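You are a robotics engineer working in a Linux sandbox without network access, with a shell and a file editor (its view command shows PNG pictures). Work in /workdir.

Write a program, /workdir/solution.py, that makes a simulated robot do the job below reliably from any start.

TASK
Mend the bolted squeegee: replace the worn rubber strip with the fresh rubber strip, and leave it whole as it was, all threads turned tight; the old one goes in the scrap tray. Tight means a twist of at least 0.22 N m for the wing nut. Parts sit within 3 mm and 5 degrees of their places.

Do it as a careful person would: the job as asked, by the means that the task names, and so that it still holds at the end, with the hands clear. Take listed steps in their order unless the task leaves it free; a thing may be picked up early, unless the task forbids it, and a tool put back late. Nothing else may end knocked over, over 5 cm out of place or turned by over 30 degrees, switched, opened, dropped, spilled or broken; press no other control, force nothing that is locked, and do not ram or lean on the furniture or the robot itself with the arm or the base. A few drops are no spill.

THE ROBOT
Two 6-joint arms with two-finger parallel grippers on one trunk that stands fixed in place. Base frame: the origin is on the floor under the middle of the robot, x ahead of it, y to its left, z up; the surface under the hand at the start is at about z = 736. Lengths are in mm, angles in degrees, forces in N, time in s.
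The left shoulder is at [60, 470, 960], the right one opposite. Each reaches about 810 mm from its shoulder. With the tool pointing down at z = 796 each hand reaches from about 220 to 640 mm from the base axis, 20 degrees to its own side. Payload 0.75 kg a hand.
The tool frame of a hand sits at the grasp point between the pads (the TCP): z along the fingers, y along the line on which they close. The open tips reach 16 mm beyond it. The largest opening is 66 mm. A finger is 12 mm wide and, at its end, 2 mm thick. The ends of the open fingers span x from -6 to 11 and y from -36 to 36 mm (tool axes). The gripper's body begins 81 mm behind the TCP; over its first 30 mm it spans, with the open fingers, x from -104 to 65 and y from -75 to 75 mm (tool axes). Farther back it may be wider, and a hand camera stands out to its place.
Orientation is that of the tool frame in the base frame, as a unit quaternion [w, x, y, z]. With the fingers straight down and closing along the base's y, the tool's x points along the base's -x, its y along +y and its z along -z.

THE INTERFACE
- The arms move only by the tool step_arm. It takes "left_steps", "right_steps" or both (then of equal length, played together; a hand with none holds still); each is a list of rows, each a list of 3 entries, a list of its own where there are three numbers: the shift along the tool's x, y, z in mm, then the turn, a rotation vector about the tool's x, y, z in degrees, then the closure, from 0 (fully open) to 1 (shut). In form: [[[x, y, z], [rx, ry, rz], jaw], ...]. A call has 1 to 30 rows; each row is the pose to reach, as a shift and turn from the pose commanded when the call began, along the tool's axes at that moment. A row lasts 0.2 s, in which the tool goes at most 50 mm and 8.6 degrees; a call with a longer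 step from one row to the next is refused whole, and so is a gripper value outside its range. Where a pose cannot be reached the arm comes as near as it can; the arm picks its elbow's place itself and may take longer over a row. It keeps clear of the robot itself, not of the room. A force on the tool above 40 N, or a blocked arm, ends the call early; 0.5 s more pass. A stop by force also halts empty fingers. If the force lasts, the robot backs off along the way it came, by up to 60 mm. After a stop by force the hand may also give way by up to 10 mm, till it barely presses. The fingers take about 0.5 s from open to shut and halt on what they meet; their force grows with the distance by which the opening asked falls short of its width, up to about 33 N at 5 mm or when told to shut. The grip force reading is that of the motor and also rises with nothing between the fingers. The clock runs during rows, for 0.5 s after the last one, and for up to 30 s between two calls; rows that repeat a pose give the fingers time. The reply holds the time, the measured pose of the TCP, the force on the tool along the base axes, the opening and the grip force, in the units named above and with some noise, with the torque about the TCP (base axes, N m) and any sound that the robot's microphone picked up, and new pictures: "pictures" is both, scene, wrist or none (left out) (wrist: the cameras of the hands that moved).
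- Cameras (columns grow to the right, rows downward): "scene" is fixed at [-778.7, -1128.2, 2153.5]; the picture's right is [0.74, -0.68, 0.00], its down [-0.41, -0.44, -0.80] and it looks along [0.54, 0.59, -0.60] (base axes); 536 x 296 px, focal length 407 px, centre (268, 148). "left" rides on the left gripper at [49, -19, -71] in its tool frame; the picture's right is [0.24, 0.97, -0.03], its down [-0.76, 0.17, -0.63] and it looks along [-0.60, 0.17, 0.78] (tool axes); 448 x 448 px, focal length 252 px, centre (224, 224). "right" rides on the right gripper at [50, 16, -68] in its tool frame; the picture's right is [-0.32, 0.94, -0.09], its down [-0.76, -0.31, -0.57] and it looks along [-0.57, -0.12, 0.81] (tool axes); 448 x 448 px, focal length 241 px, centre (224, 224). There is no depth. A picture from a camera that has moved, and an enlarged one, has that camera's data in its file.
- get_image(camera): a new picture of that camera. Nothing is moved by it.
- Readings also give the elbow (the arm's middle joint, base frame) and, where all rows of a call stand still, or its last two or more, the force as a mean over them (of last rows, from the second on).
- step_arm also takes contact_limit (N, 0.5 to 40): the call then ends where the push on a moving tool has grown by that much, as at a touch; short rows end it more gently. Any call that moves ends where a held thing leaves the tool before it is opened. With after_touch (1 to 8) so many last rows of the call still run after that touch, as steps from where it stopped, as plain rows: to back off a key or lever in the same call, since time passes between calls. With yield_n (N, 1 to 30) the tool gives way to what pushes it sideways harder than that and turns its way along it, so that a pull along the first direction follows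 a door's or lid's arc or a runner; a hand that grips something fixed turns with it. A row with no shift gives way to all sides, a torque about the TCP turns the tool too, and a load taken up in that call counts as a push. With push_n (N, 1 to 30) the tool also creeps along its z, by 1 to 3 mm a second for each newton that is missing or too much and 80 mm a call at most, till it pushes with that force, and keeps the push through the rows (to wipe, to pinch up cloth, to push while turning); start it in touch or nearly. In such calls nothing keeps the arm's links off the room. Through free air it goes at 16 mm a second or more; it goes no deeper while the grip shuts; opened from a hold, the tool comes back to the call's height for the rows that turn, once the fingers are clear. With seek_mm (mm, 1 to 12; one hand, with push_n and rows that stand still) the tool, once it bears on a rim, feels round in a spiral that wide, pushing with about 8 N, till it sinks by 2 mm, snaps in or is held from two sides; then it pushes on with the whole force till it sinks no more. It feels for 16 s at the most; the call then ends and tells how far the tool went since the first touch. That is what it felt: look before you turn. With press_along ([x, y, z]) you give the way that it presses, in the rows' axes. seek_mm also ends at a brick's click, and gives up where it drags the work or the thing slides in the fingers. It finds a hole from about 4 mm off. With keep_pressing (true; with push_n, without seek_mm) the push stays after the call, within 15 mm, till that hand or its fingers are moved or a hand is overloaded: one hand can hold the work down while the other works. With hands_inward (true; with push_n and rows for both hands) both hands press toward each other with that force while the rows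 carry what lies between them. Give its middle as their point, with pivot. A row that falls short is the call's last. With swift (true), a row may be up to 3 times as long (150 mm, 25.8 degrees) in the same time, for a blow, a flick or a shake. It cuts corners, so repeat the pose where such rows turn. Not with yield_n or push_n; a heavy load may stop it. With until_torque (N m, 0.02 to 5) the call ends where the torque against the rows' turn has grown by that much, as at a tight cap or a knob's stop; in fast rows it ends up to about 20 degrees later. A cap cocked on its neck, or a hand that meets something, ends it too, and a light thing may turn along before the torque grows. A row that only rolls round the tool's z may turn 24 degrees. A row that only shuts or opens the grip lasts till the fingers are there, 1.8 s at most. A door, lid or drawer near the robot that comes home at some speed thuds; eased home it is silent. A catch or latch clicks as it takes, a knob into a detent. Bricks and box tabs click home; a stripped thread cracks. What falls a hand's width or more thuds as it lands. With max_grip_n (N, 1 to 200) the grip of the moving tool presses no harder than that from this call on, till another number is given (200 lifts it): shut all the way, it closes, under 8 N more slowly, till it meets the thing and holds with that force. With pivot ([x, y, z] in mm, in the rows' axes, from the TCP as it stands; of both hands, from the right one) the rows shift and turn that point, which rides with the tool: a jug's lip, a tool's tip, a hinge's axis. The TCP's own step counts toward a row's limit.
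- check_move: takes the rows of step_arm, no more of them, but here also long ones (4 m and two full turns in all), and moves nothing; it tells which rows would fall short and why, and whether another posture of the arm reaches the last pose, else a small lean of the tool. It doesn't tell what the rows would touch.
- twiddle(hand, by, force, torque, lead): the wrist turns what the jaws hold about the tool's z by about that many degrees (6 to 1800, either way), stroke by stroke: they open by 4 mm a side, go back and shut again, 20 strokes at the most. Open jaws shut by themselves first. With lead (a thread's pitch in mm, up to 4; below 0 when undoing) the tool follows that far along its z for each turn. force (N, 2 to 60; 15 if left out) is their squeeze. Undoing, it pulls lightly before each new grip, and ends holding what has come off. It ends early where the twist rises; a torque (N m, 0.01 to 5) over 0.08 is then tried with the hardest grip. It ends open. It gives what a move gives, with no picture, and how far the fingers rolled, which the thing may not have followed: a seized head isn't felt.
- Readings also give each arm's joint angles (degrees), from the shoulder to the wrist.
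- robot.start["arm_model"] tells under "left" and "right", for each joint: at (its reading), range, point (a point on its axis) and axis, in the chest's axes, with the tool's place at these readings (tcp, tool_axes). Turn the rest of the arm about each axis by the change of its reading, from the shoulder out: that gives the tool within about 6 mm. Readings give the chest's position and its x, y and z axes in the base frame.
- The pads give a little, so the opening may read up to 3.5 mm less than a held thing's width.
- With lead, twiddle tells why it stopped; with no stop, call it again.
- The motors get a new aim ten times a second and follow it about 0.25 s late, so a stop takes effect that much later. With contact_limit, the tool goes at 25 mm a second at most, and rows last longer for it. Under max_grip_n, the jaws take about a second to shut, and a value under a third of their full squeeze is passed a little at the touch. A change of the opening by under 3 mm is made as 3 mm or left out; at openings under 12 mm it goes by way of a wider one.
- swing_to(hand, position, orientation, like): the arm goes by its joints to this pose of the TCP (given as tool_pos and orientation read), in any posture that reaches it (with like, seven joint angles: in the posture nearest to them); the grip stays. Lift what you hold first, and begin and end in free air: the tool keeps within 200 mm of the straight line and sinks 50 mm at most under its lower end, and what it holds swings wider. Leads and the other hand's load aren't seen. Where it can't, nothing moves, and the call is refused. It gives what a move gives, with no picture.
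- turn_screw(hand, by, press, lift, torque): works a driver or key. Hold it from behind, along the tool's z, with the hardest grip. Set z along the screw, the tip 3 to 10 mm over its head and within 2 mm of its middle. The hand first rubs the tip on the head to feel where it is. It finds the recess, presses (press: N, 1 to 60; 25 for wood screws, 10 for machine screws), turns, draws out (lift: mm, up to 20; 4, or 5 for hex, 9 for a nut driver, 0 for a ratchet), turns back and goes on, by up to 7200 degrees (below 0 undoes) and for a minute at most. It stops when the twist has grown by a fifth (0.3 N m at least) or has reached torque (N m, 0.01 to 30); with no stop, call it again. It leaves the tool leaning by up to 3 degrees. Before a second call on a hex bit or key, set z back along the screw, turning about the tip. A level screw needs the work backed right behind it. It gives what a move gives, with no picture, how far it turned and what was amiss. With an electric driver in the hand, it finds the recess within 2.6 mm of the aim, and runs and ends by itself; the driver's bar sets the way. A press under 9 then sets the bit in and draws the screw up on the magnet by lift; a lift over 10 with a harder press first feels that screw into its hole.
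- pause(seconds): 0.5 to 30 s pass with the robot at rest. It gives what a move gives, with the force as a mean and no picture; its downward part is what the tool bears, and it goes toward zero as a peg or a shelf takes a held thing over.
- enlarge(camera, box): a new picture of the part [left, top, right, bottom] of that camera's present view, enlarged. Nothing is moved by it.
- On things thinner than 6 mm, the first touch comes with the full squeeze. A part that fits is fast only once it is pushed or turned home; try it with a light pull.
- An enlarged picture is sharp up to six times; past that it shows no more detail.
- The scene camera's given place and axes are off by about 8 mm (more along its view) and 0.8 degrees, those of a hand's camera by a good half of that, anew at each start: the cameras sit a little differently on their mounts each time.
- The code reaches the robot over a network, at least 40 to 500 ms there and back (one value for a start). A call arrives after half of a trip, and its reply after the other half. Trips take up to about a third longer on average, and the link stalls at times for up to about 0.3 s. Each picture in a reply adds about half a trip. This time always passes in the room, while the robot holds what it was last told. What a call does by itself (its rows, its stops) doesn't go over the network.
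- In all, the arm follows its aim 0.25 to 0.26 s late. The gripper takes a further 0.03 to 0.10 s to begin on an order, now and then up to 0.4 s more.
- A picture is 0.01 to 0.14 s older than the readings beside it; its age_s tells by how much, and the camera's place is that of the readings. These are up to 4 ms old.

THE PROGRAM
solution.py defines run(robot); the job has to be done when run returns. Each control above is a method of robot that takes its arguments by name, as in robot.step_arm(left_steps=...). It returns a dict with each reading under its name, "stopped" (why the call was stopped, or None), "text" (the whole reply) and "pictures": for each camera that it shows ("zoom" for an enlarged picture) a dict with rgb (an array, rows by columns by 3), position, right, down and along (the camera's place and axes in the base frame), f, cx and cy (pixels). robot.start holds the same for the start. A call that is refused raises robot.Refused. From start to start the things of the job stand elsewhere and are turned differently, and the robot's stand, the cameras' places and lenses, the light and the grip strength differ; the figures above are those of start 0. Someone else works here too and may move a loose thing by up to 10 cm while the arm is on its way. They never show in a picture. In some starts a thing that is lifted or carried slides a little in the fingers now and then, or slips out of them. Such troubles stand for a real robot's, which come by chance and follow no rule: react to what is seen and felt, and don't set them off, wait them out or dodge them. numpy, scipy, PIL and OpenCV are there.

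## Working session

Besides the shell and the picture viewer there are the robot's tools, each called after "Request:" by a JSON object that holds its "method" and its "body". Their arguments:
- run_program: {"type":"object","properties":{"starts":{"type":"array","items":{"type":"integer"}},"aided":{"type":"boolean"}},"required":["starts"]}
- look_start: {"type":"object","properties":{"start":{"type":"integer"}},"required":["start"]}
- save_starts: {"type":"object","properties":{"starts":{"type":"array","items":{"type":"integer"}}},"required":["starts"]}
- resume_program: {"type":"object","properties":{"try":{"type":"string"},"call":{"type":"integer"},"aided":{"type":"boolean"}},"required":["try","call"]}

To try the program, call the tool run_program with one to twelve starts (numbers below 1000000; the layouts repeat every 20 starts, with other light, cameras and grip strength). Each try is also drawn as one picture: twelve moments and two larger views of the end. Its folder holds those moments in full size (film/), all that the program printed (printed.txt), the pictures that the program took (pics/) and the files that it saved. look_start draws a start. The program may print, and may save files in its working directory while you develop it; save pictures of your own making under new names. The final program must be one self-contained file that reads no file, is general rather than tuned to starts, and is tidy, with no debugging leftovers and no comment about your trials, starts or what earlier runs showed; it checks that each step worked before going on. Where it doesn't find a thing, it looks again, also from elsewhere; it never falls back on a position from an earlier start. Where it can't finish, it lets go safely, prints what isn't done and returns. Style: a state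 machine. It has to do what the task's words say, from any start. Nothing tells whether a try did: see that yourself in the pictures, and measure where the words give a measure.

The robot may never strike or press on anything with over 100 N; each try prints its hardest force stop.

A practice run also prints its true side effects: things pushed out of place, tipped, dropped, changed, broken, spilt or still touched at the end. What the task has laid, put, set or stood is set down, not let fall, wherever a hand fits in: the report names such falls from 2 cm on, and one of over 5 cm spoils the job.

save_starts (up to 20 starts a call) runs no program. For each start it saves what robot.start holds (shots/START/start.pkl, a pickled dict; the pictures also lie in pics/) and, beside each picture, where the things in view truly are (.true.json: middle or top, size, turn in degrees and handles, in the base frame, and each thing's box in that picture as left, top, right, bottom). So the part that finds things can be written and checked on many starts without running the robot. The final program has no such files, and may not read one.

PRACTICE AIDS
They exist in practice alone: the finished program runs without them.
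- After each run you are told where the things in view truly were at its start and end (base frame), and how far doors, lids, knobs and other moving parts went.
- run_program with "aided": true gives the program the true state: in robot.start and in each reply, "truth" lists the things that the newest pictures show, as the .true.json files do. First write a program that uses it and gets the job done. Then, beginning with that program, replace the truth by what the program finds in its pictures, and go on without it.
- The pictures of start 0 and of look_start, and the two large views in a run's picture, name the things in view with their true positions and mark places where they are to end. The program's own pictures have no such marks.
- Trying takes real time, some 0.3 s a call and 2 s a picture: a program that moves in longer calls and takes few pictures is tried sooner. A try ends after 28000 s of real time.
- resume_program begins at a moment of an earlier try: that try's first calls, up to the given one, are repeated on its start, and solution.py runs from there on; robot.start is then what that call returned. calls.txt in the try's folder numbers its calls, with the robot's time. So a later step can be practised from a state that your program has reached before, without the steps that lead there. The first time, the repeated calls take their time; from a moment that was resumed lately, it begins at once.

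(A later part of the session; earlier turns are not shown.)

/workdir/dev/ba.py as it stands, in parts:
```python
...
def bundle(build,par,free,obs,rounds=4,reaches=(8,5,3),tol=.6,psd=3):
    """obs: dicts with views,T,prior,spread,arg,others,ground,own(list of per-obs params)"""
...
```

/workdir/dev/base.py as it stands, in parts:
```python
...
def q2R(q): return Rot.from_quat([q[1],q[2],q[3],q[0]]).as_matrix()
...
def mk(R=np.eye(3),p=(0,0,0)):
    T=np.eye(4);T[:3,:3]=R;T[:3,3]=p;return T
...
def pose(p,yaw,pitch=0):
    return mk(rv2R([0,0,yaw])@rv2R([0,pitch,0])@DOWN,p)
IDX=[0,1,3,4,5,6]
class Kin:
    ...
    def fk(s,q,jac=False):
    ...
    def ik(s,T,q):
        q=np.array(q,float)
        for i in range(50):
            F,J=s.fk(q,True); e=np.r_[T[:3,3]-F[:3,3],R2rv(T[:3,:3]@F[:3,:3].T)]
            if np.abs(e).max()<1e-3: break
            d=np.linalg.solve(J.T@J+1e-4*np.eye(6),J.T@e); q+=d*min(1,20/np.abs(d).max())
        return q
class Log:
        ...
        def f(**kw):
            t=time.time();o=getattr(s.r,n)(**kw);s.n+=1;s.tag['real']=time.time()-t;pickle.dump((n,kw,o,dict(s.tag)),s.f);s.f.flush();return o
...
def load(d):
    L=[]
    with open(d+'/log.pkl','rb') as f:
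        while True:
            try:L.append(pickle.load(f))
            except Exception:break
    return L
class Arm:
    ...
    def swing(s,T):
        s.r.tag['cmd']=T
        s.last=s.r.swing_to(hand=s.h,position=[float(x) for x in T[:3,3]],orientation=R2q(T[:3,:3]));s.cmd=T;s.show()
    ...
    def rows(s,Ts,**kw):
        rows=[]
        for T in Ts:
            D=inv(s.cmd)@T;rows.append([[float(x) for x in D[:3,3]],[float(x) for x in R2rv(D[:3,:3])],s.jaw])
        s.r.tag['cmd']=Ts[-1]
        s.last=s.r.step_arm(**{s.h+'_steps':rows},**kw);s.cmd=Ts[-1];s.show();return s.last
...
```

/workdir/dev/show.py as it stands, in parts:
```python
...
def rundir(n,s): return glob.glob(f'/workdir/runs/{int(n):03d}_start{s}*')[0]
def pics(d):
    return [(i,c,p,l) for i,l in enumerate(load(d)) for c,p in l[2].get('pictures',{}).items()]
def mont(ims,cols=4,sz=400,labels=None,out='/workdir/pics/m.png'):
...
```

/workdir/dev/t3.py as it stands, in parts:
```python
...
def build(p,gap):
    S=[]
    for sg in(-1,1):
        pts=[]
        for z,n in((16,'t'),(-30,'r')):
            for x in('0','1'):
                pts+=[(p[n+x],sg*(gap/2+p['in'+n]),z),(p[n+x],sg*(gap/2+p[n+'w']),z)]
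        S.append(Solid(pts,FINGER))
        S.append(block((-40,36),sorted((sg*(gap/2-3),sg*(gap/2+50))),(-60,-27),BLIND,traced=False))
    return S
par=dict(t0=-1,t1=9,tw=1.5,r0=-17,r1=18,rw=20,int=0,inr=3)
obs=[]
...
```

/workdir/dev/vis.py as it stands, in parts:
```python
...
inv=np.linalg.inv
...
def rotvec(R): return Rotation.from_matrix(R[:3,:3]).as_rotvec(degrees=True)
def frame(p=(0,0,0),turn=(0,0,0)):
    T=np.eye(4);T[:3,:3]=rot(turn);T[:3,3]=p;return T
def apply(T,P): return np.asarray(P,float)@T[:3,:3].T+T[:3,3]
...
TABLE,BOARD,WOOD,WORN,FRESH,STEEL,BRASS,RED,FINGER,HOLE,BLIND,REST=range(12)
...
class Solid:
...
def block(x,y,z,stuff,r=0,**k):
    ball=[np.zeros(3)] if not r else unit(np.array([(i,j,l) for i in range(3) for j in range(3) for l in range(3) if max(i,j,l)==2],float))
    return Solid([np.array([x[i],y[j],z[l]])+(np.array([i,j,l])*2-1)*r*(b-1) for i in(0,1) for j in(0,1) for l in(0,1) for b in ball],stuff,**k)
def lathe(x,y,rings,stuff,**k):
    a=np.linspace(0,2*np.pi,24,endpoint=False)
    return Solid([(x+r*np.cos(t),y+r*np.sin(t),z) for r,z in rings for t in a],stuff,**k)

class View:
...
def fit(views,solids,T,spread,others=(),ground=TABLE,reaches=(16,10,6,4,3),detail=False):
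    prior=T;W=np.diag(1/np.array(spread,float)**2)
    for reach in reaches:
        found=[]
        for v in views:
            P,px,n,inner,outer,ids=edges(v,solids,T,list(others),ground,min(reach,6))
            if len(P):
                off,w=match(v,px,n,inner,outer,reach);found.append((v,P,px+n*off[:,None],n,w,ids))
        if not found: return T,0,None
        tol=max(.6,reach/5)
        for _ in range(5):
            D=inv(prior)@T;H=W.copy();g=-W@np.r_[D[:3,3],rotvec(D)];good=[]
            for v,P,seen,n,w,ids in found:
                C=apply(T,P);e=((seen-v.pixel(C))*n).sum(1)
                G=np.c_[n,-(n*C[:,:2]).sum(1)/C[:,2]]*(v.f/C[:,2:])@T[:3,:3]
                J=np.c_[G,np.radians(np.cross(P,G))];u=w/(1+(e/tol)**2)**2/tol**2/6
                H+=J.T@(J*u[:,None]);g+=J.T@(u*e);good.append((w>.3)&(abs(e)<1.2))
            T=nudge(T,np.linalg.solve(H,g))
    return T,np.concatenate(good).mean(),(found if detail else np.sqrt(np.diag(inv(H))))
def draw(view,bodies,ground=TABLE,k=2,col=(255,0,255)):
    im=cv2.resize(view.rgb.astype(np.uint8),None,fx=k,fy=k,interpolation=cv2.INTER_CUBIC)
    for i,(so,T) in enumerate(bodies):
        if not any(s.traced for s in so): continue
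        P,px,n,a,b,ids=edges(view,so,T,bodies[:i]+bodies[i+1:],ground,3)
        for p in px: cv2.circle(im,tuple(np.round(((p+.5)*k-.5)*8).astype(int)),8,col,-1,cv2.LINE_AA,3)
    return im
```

View /workdir/pics/m.png

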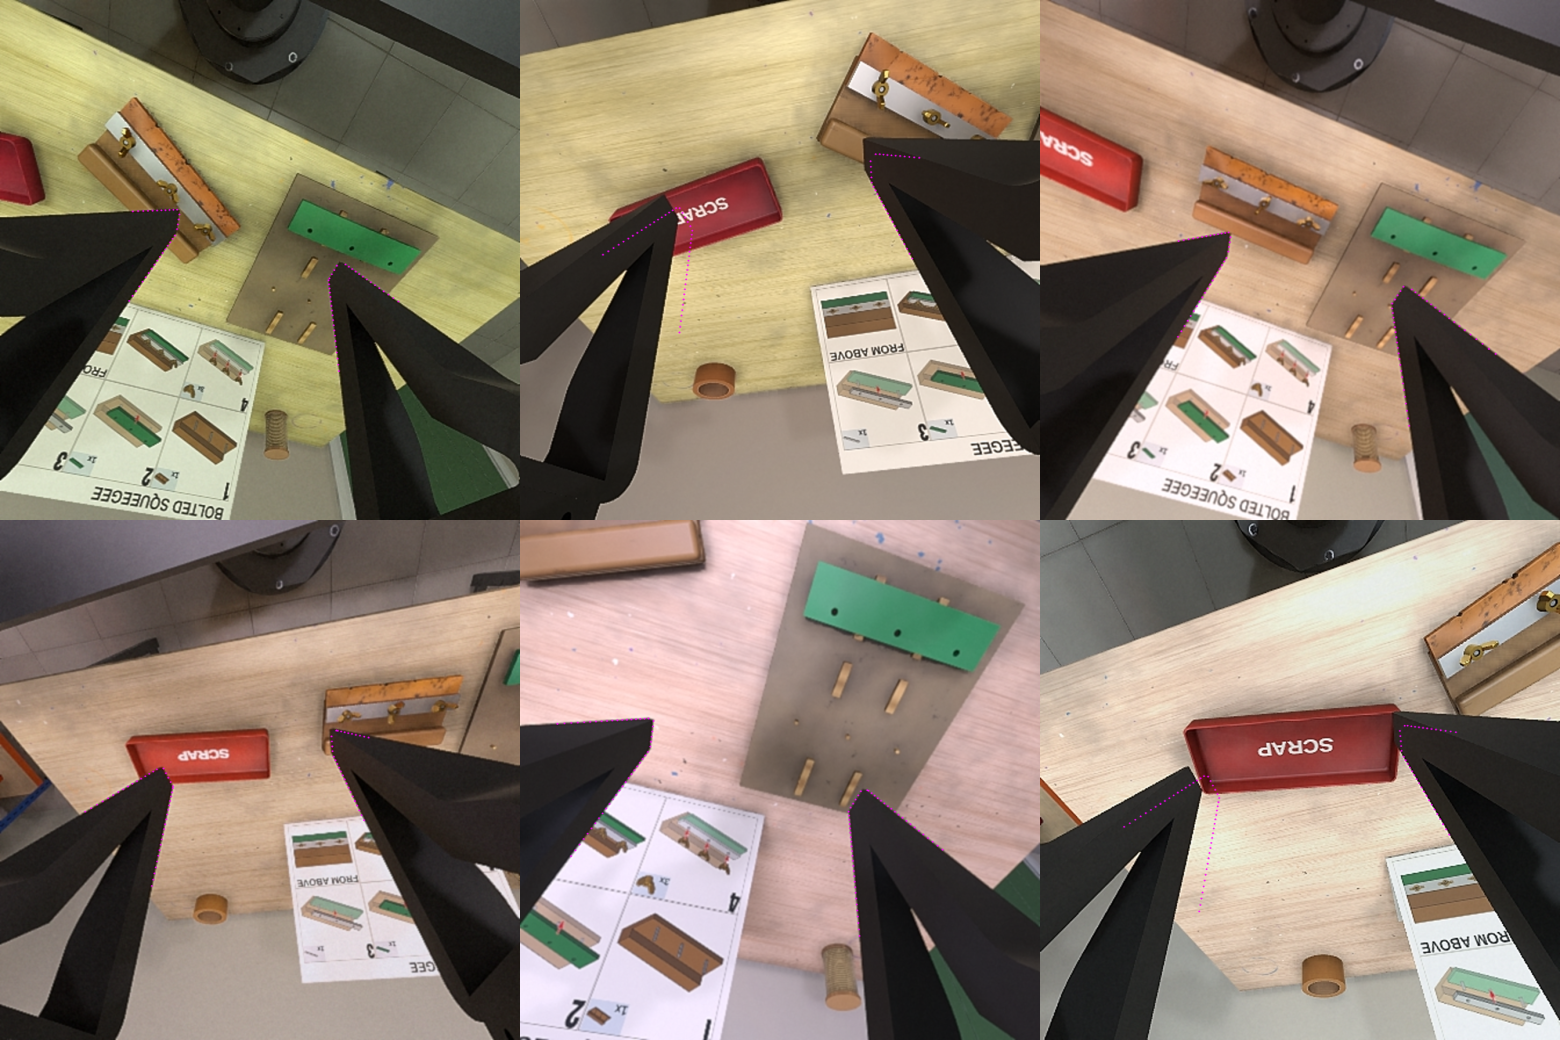

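```bash
cd /workdir/dev; python3 - <<'E'
s=open('vis.py').read()
s=s.replace("""        tol=max(.6,reach/5)
        for _ in range(5):
""","""        for tol in np.geomspace(reach*.6,max(.6,reach/6),5):
""").replace("u=w/(1+(e/tol)**2)**2/tol**2/6","u=w/(1+(e/tol)**2)**2/tol/4")
open('vis.py','w').write(s)
E
sed -i 's/block((-40,36),sorted((sg\*(gap\/2-3),sg\*(gap\/2+50))),(-60,-27)/block((-40,22),sorted((sg*(gap\/2+1),sg*(gap\/2+50))),(-60,-28)/' t3.py; export OMP_NUM_THREADS=1; time python3 t3.py
```

```text
0.0 32.9 0.0 32.9 0.0 33.0 0.0 33.0 0.0 33.0 0.0 33.0 med 0.392 q 0.85 t0=0.17(0.50) t1=10.06(0.48) tw=0.44(0.13) r0=-15.69(0.58) r1=19.10(0.48) rw=20.88(0.27) int=-0.88(0.10) inr=3.40(0.16)
med 0.223 q 0.85 t0=0.53(0.47) t1=10.30(0.46) tw=0.46(0.04) r0=-15.57(0.49) r1=19.29(0.46) rw=20.97(0.12) int=-1.05(0.04) inr=3.32(0.08)
[ 0.   -0.31 -1.67 -0.03  0.    0.01  0.97] [3.14 3.32 4.88 0.19 0.11 0.22 0.05] [0.94 0.99 1.   0.93 0.88 0.99 0.95 0.96 1.   1.   0.86 0.97 0.97 1.   0.93 1.   1.   0.99 0.99 1.   1.   0.99 1.   0.7  1.   0.96 1.   1.   1.   0.99 1.   0.99 1.   1.   1.   1.   1.   0.99 1.
 1.  ] [np.float64(0.33), np.float64(0.38), np.float64(0.36), np.float64(0.37), np.float64(0.33), np.float64(0.41), np.float64(0.37), np.float64(0.49), np.float64(0.85), np.float64(0.65), np.float64(0.33), np.float64(0.44)]
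real	0m12.593s
user	0m12.273s
sys	0m0.328s
```

View /workdir/pics/m.png

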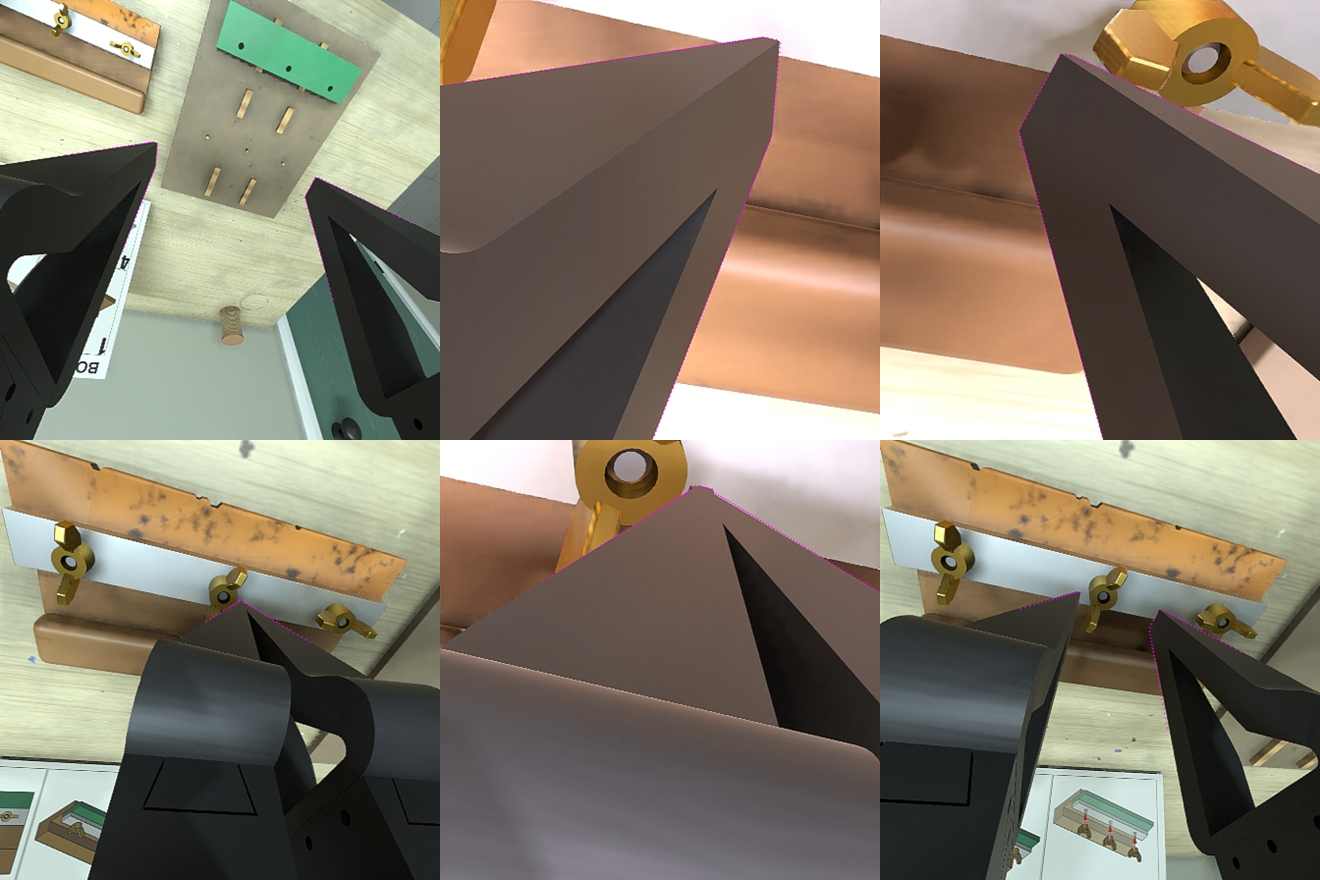

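```bash
cd /workdir/dev; python3 - <<'E'
s=open('t3.py').read()
s=s.replace("    S=[]\n","    S=[];c=p['c0'] if gap<5 else p['c33'] if gap<40 else 0;gap=gap+(p['g0'] if gap<5 else p['g33'] if gap<40 else 0)\n")
s=s.replace("sg*(gap/2+p[","c+sg*(gap/2+p[").replace("int=0,inr=3)","int=0,inr=4,g0=0,g33=0,c0=0,c33=0)")
open('t3.py','w').write(s)
E
export OMP_NUM_THREADS=1; time python3 t3.py | sed 's/np.float64//g'
```

```text
0.0 32.9 0.0 32.9 0.0 33.0 0.0 33.0 0.0 33.0 0.0 33.0 med 0.293 q 0.89 t0=-0.44(0.54) t1=9.54(0.51) tw=1.11(0.27) r0=-16.71(0.69) r1=18.43(0.53) rw=21.84(0.41) int=-0.46(0.20) inr=4.02(0.29) g0=-1.49(0.45) g33=0.58(0.33) c0=-0.12(0.08) c33=0.01(0.14)
med 0.116 q 0.9 t0=-0.33(0.54) t1=9.61(0.51) tw=1.09(0.20) r0=-16.85(0.57) r1=18.52(0.51) rw=21.80(0.24) int=-0.48(0.18) inr=4.09(0.20) g0=-1.50(0.38) g33=0.60(0.20) c0=-0.18(0.04) c33=0.02(0.05)
[-0.01 -0.3  -0.29 -0.02 -0.    0.02  0.97] [3.2  3.26 4.96 0.17 0.1  0.23 0.05] [0.94 1.   1.   0.91 0.88 0.99 0.95 0.95 1.   1.   0.85 0.98 0.97 0.98 0.93 1.   1.   0.99 0.99 1.   1.   0.98 1.   0.71 1.   0.98 1.   0.99 1.   1.   1.   1.   1.   1.   1.   0.99 1.   1.   1.
 1.  ] [(0.52), (0.62), (0.38), (0.7), (0.41), (0.77), (0.39), (0.75), (0.94), (0.93), (0.43), (0.73)]
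real	0m14.414s
user	0m14.132s
sys	0m0.288s
```

```bash
cd /workdir/dev; cat >> vis.py <<'E'
def fingers(gap,traced=False):
    S=[]
    for side in(-1,1):
        S.append(Solid([(x,side*(gap/2+y),z) for z,xs,ys in((16,(-.35,9.6),(-.5,1.1)),(-30,(-16.85,18.5),(4.1,21.8))) for x in xs for y in ys],FINGER if traced else BLIND,traced))
        S.append(Solid([(x,side*(gap/2+y),z) for z,xs,ys in((-28,(-18,23),(2,26)),(-65,(-32,27),(3,40))) for x in xs for y in ys],BLIND,False))
    return S
def mount(views,T):
    F=fingers(66,True)
    R=[fit(views[:1],F,T@frame([x,y,0]),[3,3,3,.3,.3,.3],reaches=(25,14,8,4,3)) for x in(-6,0,6) for y in(-5,5)]
    B=max(R,key=lambda r:r[1])[0];B[:3,:3]=T[:3,:3]
    return fit(views,F,B,[3,3,3,.3,.3,.3],reaches=(12,6,4,3))
E
cat > t4.py <<'E'
from ba import *
import functools
def sc(S,s): return [Solid(x.points*s,x.stuff,x.traced) for x in S]
def nut(p,T):
    S=[lathe(0,0,[(p['hr'],0),(p['hr'],p['hh'])],BRASS),lathe(0,0,[(p['br'],p['hh']),(p['br'],p['hh']+.02)],HOLE)]
    for sg in(-1,1): S.append(Solid([(sg*p['wr%d'%i],t*p['wt'],p['wz%d'%i]) for i in range(5) for t in(-1,1)],BRASS))
    return [Solid(apply(T,x.points),x.stuff) for x in S]
info={};obs=[];nobs=[]
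def build(p,st):
    s,nuts=info[st]
    S=[block((p['b0'],p['b1']),(-p['bl'],p['bl']),(0,12),WOOD,2),block((p['h0'],p['h1']),(-p['hl'],p['hl']),(p['hb'],p['hz']),WOOD,p['r']),block((p['s0'],12),(-100,100),(12,p['sz']),WORN),block((-p['cw'],p['cw']),(-p['cl'],p['cl']),(p['sz'],p['cz']),STEEL)]
    return sc(S,s)+nuts
par=dict(b0=-16,b1=76,bl=100,h0=50,h1=76,hl=100,hz=32,hb=6,r=4,s0=-36,sz=21,cw=12,cl=100,cz=29)
npar=dict(hr=7,hh=12,br=3.3,wt=2,wr0=4.5,wz0=12,wr1=12,wz1=21,wr2=17,wz2=19,wr3=15,wz3=9,wr4=5,wz4=3)
for st in(0,2,3,5,6,7):
    P={i:(p,l) for i,c,p,l in pics(rundir(4,st)) if c in('left','zoom')};tr=P[0][1][2]['truth']+P[7][1][2]['truth']
    b=[x for x in tr if x['name']=='clamp bar'][0];s=[x for x in tr if 'board' in x['name']][0]['size'][1]/310
    W=frame(np.array(b['centre'])-[0,0,25*s],[0,0,b['yaw']+90]);N={}
    for x in tr:
        if x['name']=='wing nut':
            c=apply(inv(W),x['centre'])/s;k=round(c[1]/70);N[k]=frame([0,70*k,max(29,c[2]-10.5)],[0,0,x['yaw']-b['yaw']-90])
    info[st]=(s,[Solid(x.points*s,BLIND,False) for k in N for x in nut(npar,N[k])])
    rd=lambda i:mk(q2R(P[i][1][2]['left_orientation']),P[i][1][2]['left_tool_pos'])
    v=View(P[0][0]);X0=inv(v.pose)@rd(0);X,q,sd=mount([v,View(P[8][0]),View(P[9][0])],X0);print(st,s,q,sd,(inv(X0)@X)[:3,3],rotvec(inv(X0)@X))
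    for i in(4,6,7,30,32,33,34,36,37):
        v=View(P[i][0]);T=inv(v.pose)@W;oth=[(fingers(66),X)]
        T,q,sd=fit([v],build(par,st),T,[10,10,5,4,4,4],oth,reaches=(30,20,14,10,6,4,3))
        if q>.5:
            obs.append(dict(views=[v],T=T,prior=T,spread=[10,10,10,4,4,4],arg=st,others=oth,i=i,W=W,X=X,X0=X0))
            z={7:10,30:31,34:35}.get(i)
            if z: Tn=T@frame(N[0][:3,3]*s,rotvec(N[0]));nobs.append(dict(views=[View(P[z][0])],T=Tn,prior=Tn,spread=[1,1,.7,.5,.5,3],arg=st,others=oth+[(sc([block((-12,12),(-100,100),(21,28),STEEL),block((-36,12),(-100,100),(12,21),WORN)],s),T)],ground=WOOD))
        else: print('bad',st,i,q)
par=bundle(build,par,list(par),obs,4)
nb=lambda p,st:sc(nut(p,np.eye(4)),info[st][0])
npar=bundle(nb,npar,list(npar),nobs,5,(20,12,6),tol=1.5)
pickle.dump([{k:o[k] for k in('T','arg','i','W','X','X0','q')}|{'cam':o['views'][0].pose} for o in obs],open('o.pkl','wb'))
mont([draw(o['views'][0],[(nb(npar,o['arg']),o['T'])]) for o in nobs[:8]],4,380)
E
export OMP_NUM_THREADS=1; time python3 t4.py
```

```text
0 1.0161290322580645 0.9455782312925171 [0.02 0.02 0.07 0.08 0.07 0.05] [-0.36  2.23  4.12] [ 0.09 -0.12  0.2 ]
2 1.0129032258064516 0.8694581280788177 [0.03 0.05 0.08 0.12 0.11 0.1 ] [-3.35 -2.33 -4.26] [ 0.04 -0.36  0.1 ]
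3 0.9419354838709677 0.9541284403669725 [0.02 0.04 0.05 0.11 0.09 0.08] [-3.2  -1.09 -6.46] [-0.42 -0.18  0.65]
5 0.9838709677419355 0.8672768878718535 [0.03 0.03 0.07 0.11 0.1  0.08] [-2.07 -0.88 -1.8 ] [ 0.08  0.13 -0.02]
6 0.9290322580645162 0.9773755656108597 [0.03 0.02 0.07 0.08 0.07 0.06] [-1.61 -0.76  8.1 ] [-0.33  0.18  0.5 ]
7 1.0451612903225806 0.9234449760765551 [0.02 0.04 0.05 0.1  0.09 0.06] [-3.65 -2.24  1.3 ] [ 0.18  0.26 -0.15]
bad 7 4 0.5
med 0.14 q 0.84 b0=-16.14(2.95) b1=76.00(3.00) bl=102.55(0.28) h0=45.45(0.37) h1=77.35(0.32) hl=102.03(0.31) hz=31.71(0.48) hb=5.85(2.88) r=5.71(0.64) s0=-37.01(0.08) sz=23.47(0.45) cw=12.04(0.08) cl=102.14(0.26) cz=28.22(0.35)
med 0.384 q 0.68 hr=7.19(0.02) hh=12.08(0.10) br=3.40(0.01) wt=1.95(0.03) wr0=5.26(1.61) wz0=11.64(2.33) wr1=11.47(0.10) wz1=20.59(0.15) wr2=17.22(0.06) wz2=19.60(0.14) wr3=16.66(0.07) wz3=10.98(0.20) wr4=7.46(0.26) wz4=1.47(0.32)
real	0m54.421s
user	0m51.630s
sys	0m2.792s
```

View /workdir/pics/m.png

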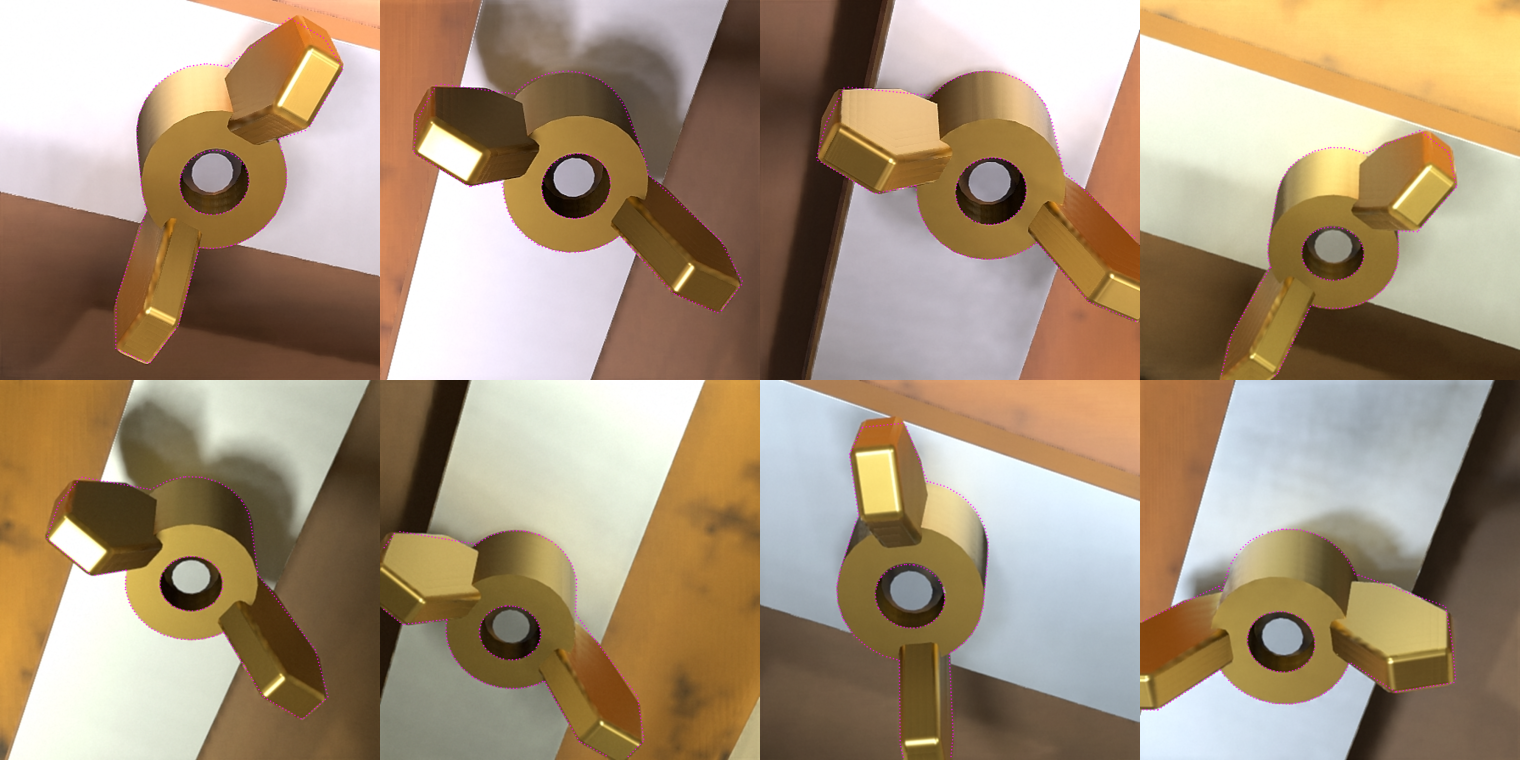

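```bash
cd /workdir/dev; sed -i "s/(p\['sz'\],p\['cz'\]),STEEL/(p['cz']-.05,p['cz']),STEEL/; s/^npar=bundle/#npar=bundle/; s/par=bundle(build,par,list(par),obs,4)/par=bundle(build,par,['bl','h0','h1','hl','hz','r','s0','sz','cw','cl'],obs,4)/; s/h0=50/h0=46/" t4.py; export OMP_NUM_THREADS=1; python3 t4.py | tail -1
cat > t5.py <<'E'
from ba import *
for o in pickle.load(open('o.pkl','rb')):
    true=o['W']@inv(o['T'])@o['X'];read=o['cam']@o['X0']
    if o['arg'] in(0,3,6,7): print(o['arg'],o['i'],round(o['q'],2),read[:3,3].round(),true[:3,3]-read[:3,3],rotvec(true@inv(read)))
E
python3 t5.py
```

```text
med 0.084 q 0.95 bl=100.14(0.18) h0=44.69(0.32) h1=76.05(0.25) hl=99.82(0.22) hz=30.16(0.39) r=5.69(0.58) s0=-35.81(0.07) sz=20.57(0.23) cw=12.07(0.03) cl=99.67(0.16)
0 4 0.86 [399. 202. 974.] [ 2.57  1.26 -1.62] [ 2.05 -0.47  1.4 ]
0 6 0.98 [370. 173. 844.] [ 1.   -0.52  0.72] [ 0.98 -1.31  0.87]
0 7 0.99 [373. 170. 821.] [ 0.94 -0.43  2.56] [ 0.87 -1.15  0.77]
0 30 0.98 [370. 172. 819.] [ 0.51 -1.16  0.52] [ 0.99 -1.44  1.36]
0 32 0.97 [371. 172. 819.] [ 0.92 -1.09  0.79] [ 1.05 -1.15  0.17]
0 33 0.98 [371. 172. 819.] [ 0.95 -0.6   0.77] [ 0.84 -1.16  0.07]
0 34 0.94 [371. 173. 819.] [ 0.56 -1.6   0.81] [ 1.1  -1.3   0.58]
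0 36 0.98 [371. 172. 819.] [ 1.07 -0.77  0.7 ] [ 0.91 -1.19  1.18]
0 37 0.99 [363. 105. 820.] [1.96 1.43 1.26] [ 0.8  -1.38  0.96]
3 4 0.65 [399. 202. 975.] [ 5.48 -2.04  4.43] [ 0.13  1.45 -1.46]
3 6 0.98 [347. 119. 838.] [1.38 2.78 1.48] [ 0.29  0.25 -1.06]
3 7 0.98 [350. 115. 819.] [1.56 3.09 1.88] [ 0.38  0.2  -1.02]
3 30 0.99 [347. 118. 816.] [1.12 1.73 1.38] [ 0.56  0.58 -0.97]
3 32 0.98 [347. 118. 816.] [1.6  2.6  1.13] [ 0.35  0.45 -1.14]
3 33 0.99 [347. 118. 816.] [0.88 3.09 1.27] [ 0.48  0.09 -1.1 ]
3 34 0.96 [348. 118. 816.] [1.11 2.15 1.65] [ 0.96  0.08 -1.13]
3 36 0.98 [348. 118. 816.] [1.41 3.02 1.5 ] [ 0.33  0.23 -0.91]
3 37 0.99 [376.  56. 818.] [1.39 3.47 1.57] [ 0.31  0.27 -1.15]
6 4 1.0 [398. 200. 975.] [8.   5.98 1.7 ] [1.78 3.01 3.19]
6 6 0.99 [393. 117. 853.] [1.46 3.43 1.85] [1.34 1.09 4.77]
6 7 0.94 [393. 118. 813.] [2.17 3.83 1.63] [1.14 1.24 4.66]
6 30 0.96 [391. 120. 813.] [1.87 4.58 1.21] [0.84 1.49 4.71]
6 32 0.93 [391. 119. 812.] [1.72 3.88 1.56] [1.06 1.25 4.47]
6 33 0.99 [392. 119. 813.] [2.49 4.63 1.38] [1.18 1.15 4.45]
6 34 0.83 [392. 119. 813.] [2.41 4.83 1.43] [1.17 1.26 4.5 ]
6 36 0.94 [391. 119. 813.] [2.25 3.9  1.49] [1.24 1.19 4.79]
6 37 0.96 [335.  79. 809.] [4.33 4.54 1.68] [1.39 1.13 4.59]
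7 4 0.56 [398. 200. 974.] [  9.78  13.14 -12.23] [-0.05  3.63  2.48]
7 6 0.99 [318. 116. 854.] [3.19 4.55 0.75] [ 1.89 -0.04  2.16]
7 7 0.98 [319. 114. 833.] [3.12 4.67 1.53] [1.92 0.05 2.17]
7 30 0.99 [317. 114. 830.] [3.05 4.84 0.79] [1.8  0.29 2.27]
7 32 0.96 [317. 115. 830.] [3.41 4.41 1.06] [1.89 0.38 2.15]
7 33 0.99 [316. 115. 830.] [3.26 5.29 0.77] [ 1.69 -0.01  1.87]
7 34 0.99 [316. 115. 830.] [3.19 4.87 0.87] [ 2.  -0.1  1.9]
7 36 0.97 [317. 115. 830.] [3.25 4.77 0.82] [1.83 0.05 2.2 ]
7 37 0.98 [304.  50. 831.] [3.92 5.5  0.58] [ 1.8  -0.2   2.16]
```

```bash
cd /workdir/dev; cat > t6.py <<'E'
from show import *
for st in(0,2,3,5,6,7):
    L=load(rundir(4,st));K=Kin(L[0][2],'left');A=[];B=[];G=[]
    for n,kw,o,tag in L[3:]:
        if n=='step_arm':
            q=K.ik(mk(q2R(o['left_orientation']),o['left_tool_pos']),np.array(o['left_joint angles'])[IDX]);T,J=K.fk(q,True)
            J[:3]*=180/np.pi/1000;A.append(K.ik(tag['cmd'],q)-q);B.append(J.T@np.r_[o['left_ft_force'],o['left_wrist_torque']]);G.append(J[2])
    A,B,G=map(np.array,(A,B,G));s=''
    for j in range(6):
        M=np.c_[B[:,j],G[:,j],np.ones(len(A))];c=np.linalg.lstsq(M,A[:,j],rcond=1e-3)[0];s+=f' | {c[0]:.2f} {c[1]:.1f} {c[2]:.2f} sd{(M@c-A[:,j]).std():.2f}'
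    print(st,s)
E
python3 t6.py
cat > t7.py <<'E'
from ba import *
def sc(S,s): return [Solid(x.points*s,x.stuff,x.traced) for x in S]
def strip(p): return [block((-36,12),(-100,100),(0,p['t']),FRESH)]+[lathe(p['hx'],y*p['hy'],[(p['hr'],p['t']),(p['hr'],p['t']+.02)],HOLE) for y in(-1,0,1)]
def board(p):
    S=[block((-p['w'],p['w']),(-p['l'],p['l']),(0,p['bt']),BOARD)]
    for r in'abc':
        for sg in(-1,1): S.append(block((p[r+'0'],p[r+'1']),(sg*p[r+'y']-p['rw'],sg*p[r+'y']+p['rw']),(p['bt'],p[r+'z']),REST,traced=r!='a'))
    return S
sp=dict(t=9,hx=0,hy=70,hr=3.5);bp=dict(w=155,l=120,bt=6,a0=-138,a1=-72,ay=35,az=20,b0=-43,b1=3,by=35,bz=16,c0=97,c1=143,cy=35,cz=16,rw=5)
S={};obs=[];bobs=[];O=pickle.load(open('o.pkl','rb'))
for st in(0,2,3,5,6,7):
    P={i:(p,l) for i,c,p,l in pics(rundir(4,st)) if c in('left','zoom')};tr={x['name']:x for x in P[0][1][2]['truth']+P[39][1][2]['truth']}
    b=tr['squeegee parts board'];f=tr['fresh rubber strip'];s=S[st]=b['size'][1]/310
    Wf=frame(f['centre'],[0,0,f['yaw']+90])@frame([12*s,0,-4.5*s]);Wb=frame(b['centre'][:2]+b['foot_top_z'][:1],[0,0,b['yaw']+90])
    o0=[o for o in O if o['arg']==st][0];oth=[(fingers(66),o0['X'])]
    for i in(39,40,42,43,44):
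        v=View(P[i][0]);T,q,sd=fit([v],sc(strip(sp),s),inv(v.pose)@Wf,[10,10,5,4,4,4],oth,BOARD,reaches=(30,20,14,10,6,4,3))
        if q>.6:
            obs.append(dict(views=[v]+([View(P[41][0])] if i==40 else []),T=T,prior=T,spread=[10,10,10,4,4,4],arg=st,others=oth,i=i,W=Wf,X=o0['X'],X0=o0['X0'],ground=BOARD))
            Tb=T@inv(Wf)@Wb
            if i!=40: bobs.append(dict(views=[v],T=Tb,prior=Tb,spread=[2,2,1,1,1,1],arg=st,others=oth+[(sc(strip(sp),s),T)],i=i))
        else: print('bad',st,i,q)
sp=bundle(lambda p,st:sc(strip(p),S[st]),sp,list(sp),obs,4)
bp=bundle(lambda p,st:sc(board(p),S[st]),bp,[k for k in bp if k[0]!='a'],bobs,5,(14,8,4))
pickle.dump([{k:o[k] for k in('T','arg','i','W','X','X0','q')}|{'cam':o['views'][0].pose} for o in obs],open('o2.pkl','wb'))
mont([draw(o['views'][0],[(sc(board(bp),S[o['arg']]),o['T'])]+o['others']) for o in bobs[1:4]],3,520)
E
export OMP_NUM_THREADS=1; time python3 t7.py
```

```text
0  | -0.15 0.0 0.02 sd0.19 | -0.21 0.9 -0.40 sd0.50 | -0.14 -1.7 -0.58 sd0.20 | -0.25 -2.5 0.04 sd0.14 | 0.12 5.2 -0.08 sd0.22 | -3.74 -0.0 -0.06 sd0.25
2  | -0.21 0.0 0.07 sd0.15 | -0.17 -3.9 -2.79 sd0.65 | -0.13 3.4 0.69 sd0.29 | -0.64 25.8 -0.02 sd0.13 | 0.13 0.2 -0.07 sd0.26 | 0.19 0.0 0.17 sd0.27
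3  | -0.17 0.0 0.04 sd0.11 | -0.20 -3.7 -2.39 sd0.56 | -0.14 -1.7 -0.63 sd0.22 | -0.14 11.9 -0.00 sd0.19 | 0.03 9.3 0.00 sd0.27 | -2.07 -0.0 0.06 sd0.28
5  | -0.47 0.0 -0.02 sd0.21 | -0.30 1.6 -0.05 sd0.47 | -0.13 0.8 -0.08 sd0.19 | -0.46 10.6 0.02 sd0.19 | 0.06 6.6 -0.08 sd0.28 | -3.67 0.0 -0.05 sd0.33
6  | -0.05 0.0 0.02 sd0.14 | -0.26 -3.4 -2.44 sd0.61 | -0.11 2.2 0.29 sd0.26 | -0.57 11.1 0.10 sd0.14 | 0.14 0.5 -0.06 sd0.26 | -2.85 0.0 -0.09 sd0.24
7  | -0.29 0.0 0.03 sd0.17 | -0.21 -2.1 -1.63 sd0.53 | -0.14 -2.6 -0.83 sd0.31 | -0.17 0.9 0.05 sd0.19 | 0.07 7.2 -0.16 sd0.33 | -2.45 -0.0 -0.05 sd0.30
bad 0 44 0.5555555555555556
med 0.297 q 0.79 t=10.83(0.38) hx=0.01(0.07) hy=70.76(0.16) hr=3.75(0.02)
med 0.118 q 0.76 w=156.53(0.42) l=121.20(0.35) bt=8.57(0.50) b0=-45.79(0.40) b1=1.79(0.83) by=35.70(0.13) bz=17.11(0.50) c0=93.51(0.78) c1=142.07(0.80) cy=36.04(0.17) cz=16.12(0.71) rw=4.41(0.07)
real	0m16.410s
user	0m16.205s
sys	0m0.166s
```

View /workdir/pics/m.png

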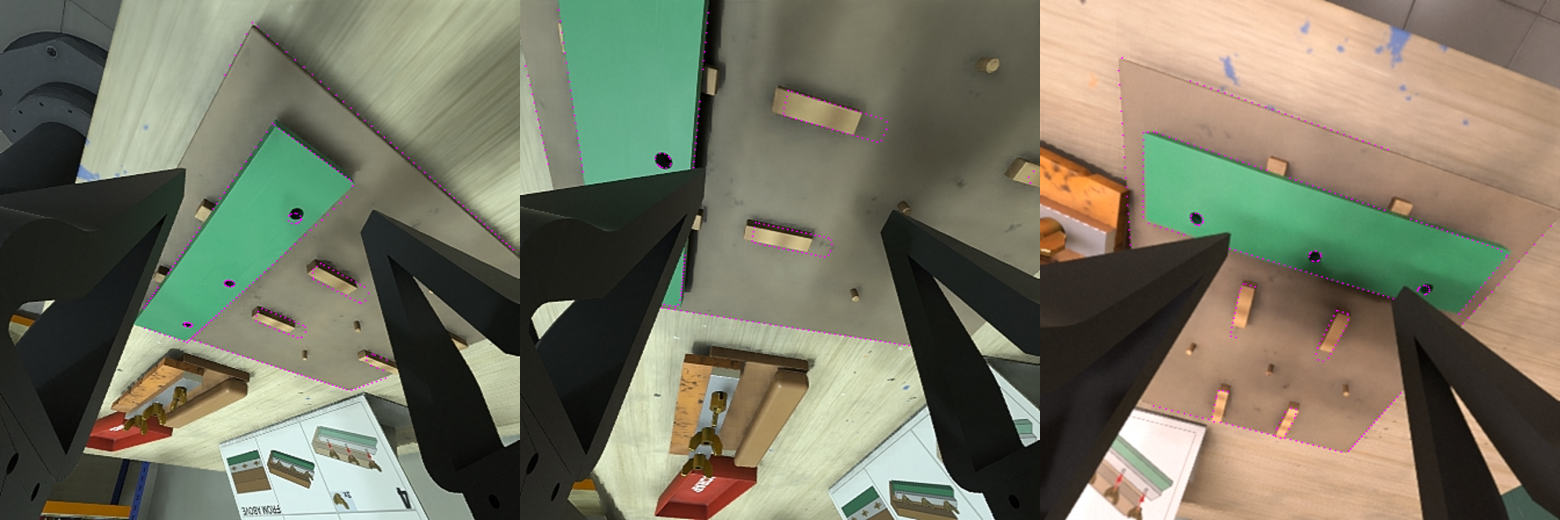

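```bash
cd /workdir/dev; cat > t8.py <<'E'
from ba import *
ims=[]
for st,i in((7,42),(5,40)):
    P={i:p for i,c,p,l in pics(rundir(4,st))};im=P[i]['rgb'].astype(float);g=im[...,1];m=(g>im[...,0]*1.4);mu=np.median(g[m])
    ims.append(np.clip((cv2.GaussianBlur(g,(0,0),.7)-mu)*5+140,0,255).astype(np.uint8))
P={i:p for i,c,p,l in pics(rundir(4,0))}
ims.append(cv2.imread('../runs/002_start2/pics/021_zoom.png')[...,::-1])
mont(ims,3,520)
E
python3 t8.py
```

```text
(no output)
```

View /workdir/pics/m.png

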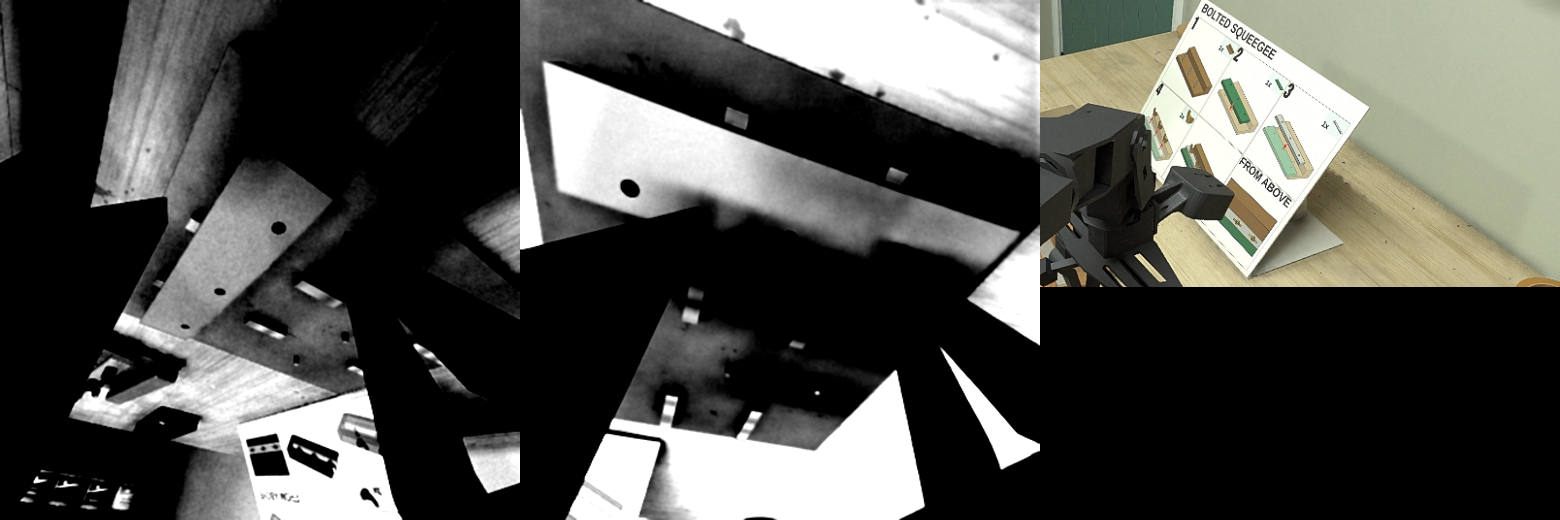

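```bash
cd /workdir/dev; python3 - <<'E'
s=open('t7.py').read()
a=s.index('def strip');b=s.index('def board')
s=s[:a]+'''def strip(p):
    S=[]
    for sg in(-1,1):
        T=np.eye(4);prev=None
        for k in range(5):
            a=p['k%d'%k];ring=lambda T:apply(T,[(x,0,z) for x in(-36,12) for z in(-p['t']/2,p['t']/2)])+[0,0,4.5]
            if prev is None:prev=ring(T)
            R=frame(T[:3,3],[-sg*a,0,0]);T=R@frame([0,sg*20,0]);r=ring(T);S.append(Solid(np.r_[prev,r],FRESH));prev=r
            if k==3:S.append(Solid(apply(R,lathe(p['hx'],sg*(p['hy']-60),[(p['hr'],p['t']/2+.03),(p['hr'],p['t']/2+.05)],HOLE).points)+[0,0,4.5],HOLE))
    return S+[lathe(p['hx'],0,[(p['hr'],4.5+p['t']/2),(p['hr'],4.53+p['t']/2)],HOLE)]
'''+s[b:]
s=s.replace("hr=3.5)","hr=3.7,k0=0,k1=1,k2=2,k3=2,k4=2)").replace("b0=-43,b1=3","b0=-50,b1=-10").replace("c0=97,c1=143","c0=92,c1=140").replace("rw=5","rw=4").replace("bt=6","bt=8").replace("bz=16","bz=18").replace("cz=16","cz=18").replace("[12*s,0,-4.5*s]","[12*s,0,-3*s]").replace("spread=[2,2,1,1,1,1]","spread=[1,1,1,.3,.3,1]")
open('t7.py','w').write(s)
E
export OMP_NUM_THREADS=1; python3 t7.py
cat > t9.py <<'E'
from ba import *
from scipy.optimize import least_squares
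O=pickle.load(open('o.pkl','rb'));O2=pickle.load(open('o2.pkl','rb'))
for st in(0,2,3,5,6,7):
    L=load(rundir(4,st));K=Kin(L[0][2],'left');ob=[]
    for k,OO in enumerate((O,O2)):
      for o in OO:
        if o['arg']==st and o['q']>.8:
            r=L[o['i']][2] if 'left_joint angles' in L[o['i']][2] else L[o['i']-1][2]
            ob.append((k,K.ik(o['cam']@o['X0'],np.array(r['left_joint angles'])[IDX]),o))
    def res(x,raw=False):
        out=[]
        for k,q,o in ob:
            W=o['W']@frame(x[7+4*k:10+4*k],[0,0,x[10+4*k]]);T=o['T'].copy();T[:3,3]*=1+x[6]/100
            D=inv(W)@K.fk(q+x[:6])@inv(o['X'])@T;out.append(np.r_[D[:3,3],rotvec(D)])
        if raw:return np.array(out)
        return np.r_[(np.array(out)/[.5,.5,.5,.25,.25,.25]).ravel(),x[:6]/3,x[6]/5,x[7:]/50]
    r=least_squares(res,np.zeros(15),loss='soft_l1');print(st,len(ob),r.x[:6],'s',r.x[6].round(2),r.x[7:].round(1),'rms',res(r.x,1).std(0))
E
python3 t9.py
```

```text
bad 0 44 0.518796992481203
med 0.146 q 0.87 t=9.15(0.31) hx=0.03(0.05) hy=69.92(0.16) hr=3.71(0.01) k0=-0.02(0.15) k1=0.71(0.37) k2=3.72(0.67) k3=3.81(0.89) k4=3.32(0.91)
med 0.188 q 0.79 w=155.53(0.26) l=120.39(0.22) bt=10.72(0.35) b0=-49.83(0.24) b1=-10.75(0.24) by=35.43(0.10) bz=19.31(0.38) c0=87.80(0.62) c1=140.76(0.74) cy=35.67(0.15) cz=18.46(0.61) rw=4.35(0.06)
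0 10 [ 0.13 -0.34  0.18 -1.79  0.01  1.8 ] s 0.47 [ 1.3  4.2  0.3 -0.1 -0.7  0.7 -0.6  0.2] rms [0.08 0.68 0.54 0.12 0.24 0.37]
2 13 [ 0.    0.38 -0.64  0.88 -0.85 -1.06] s 0.27 [ 4.  -2.5 -3.1 -0.6  6.8 -2.8 -1.4 -0.6] rms [0.16 0.28 0.32 0.14 0.34 0.1 ]
3 13 [-0.08  0.18 -0.19  0.22  0.6  -1.16] s 0.15 [-3.1 -0.8 -2.2  0.1 -1.3  0.7 -1.8  0.3] rms [0.5  0.29 0.34 0.22 0.49 0.11]
5 14 [-0.02  0.77 -1.17  0.36  0.28  2.78] s 0.05 [ 1.3 -4.1 -2.4 -1.   5.  -0.4 -1.  -1.2] rms [0.8  0.49 0.76 0.38 0.58 0.08]
6 13 [-0.18  0.37 -0.76  0.41  2.13  4.  ] s 1.01 [-1.4 -4.6 -2.6 -0.2 -3.4 -0.8 -1.9  0.2] rms [0.16 0.25 0.26 0.44 0.67 0.15]
7 12 [-0.05 -0.05  0.5  -0.77  1.25  3.12] s -0.22 [-6.3  1.5 -2.1  0.6 -8.3  2.8 -1.9  0.5] rms [0.22 0.34 0.31 0.24 0.34 0.12]
```

```bash
cd /workdir; cat > solution.py <<'E'
import sys; sys.path.insert(0,'/workdir/dev')
from base import *
def run(robot):
    sys.stdout=open('out.txt','w',buffering=1)
    robot=Log(robot)
    T={x['name']:x for x in robot.start['truth']}
    L=Arm(robot,'left');Rr=Arm(robot,'right')
    Rr.swing(pose([300,-400,1000],0))
    sq=np.array(T['clamp bar']['centre']); yaw=T['clamp bar']['yaw']+90
    L.swing(pose(sq+[0,0,90],yaw));q0=L.kin.ik(L.cmd,L.q)
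    up=np.array([.15,-.2,.15,.15,.25,.2]);dn=np.array([-.15,-2.5,-.65,-.15,-.25,-.2])
    rng=np.random.default_rng(0);R=[];way=np.array([1,1,1,1,-1,1])
    for k in range(150):
        qt=q0+rng.normal(size=6)*.3;q=L.q;e=qt-q;sg=np.sign(e);lag=np.where(e>0,up,dn);opp=np.where(e>0,dn,up);m=k%5
        if m==0: rows=[qt+lag]*2
        if m==1: rows=[qt+lag+sg*.35,qt+lag-sg*.25]
        if m==2: rows=[qt+opp-sg*.8,qt+lag,qt+lag]
        if m==3: rows=[qt+opp-sg*1.2,qt+lag+sg*.15,qt+(lag+opp)/2]
        if m==4: rows=[qt+np.where(sg*(-1)**i>0,up,dn)+sg*(-1)**i*a for i,a in enumerate([.8,.7,.6,.5,.4,.3,.2,.1,0,0])]+[qt+(up+dn)/2]
        L.rows([L.kin.fk(r) for r in rows],**({'swift':True} if 0 else {}));R.append((m,e,L.q-qt))
    pickle.dump(R,open('r.pkl','wb'))
E
cat > dev/t10.py <<'E'
from show import *
for st in sys.argv[2:]:
  R=pickle.load(open(rundir(sys.argv[1],st)+'/r.pkl','rb'))
  for m in sorted({r[0] for r in R}):
    e=np.array([r[1] for r in R if r[0]==m]);d=np.array([r[2] for r in R if r[0]==m])*np.sign(e)
    print(st,m,'over',d.mean(0),'sd',d.std(0),'bias',(d*np.sign(e)).mean(0))
E
```

```text
(no output)
```

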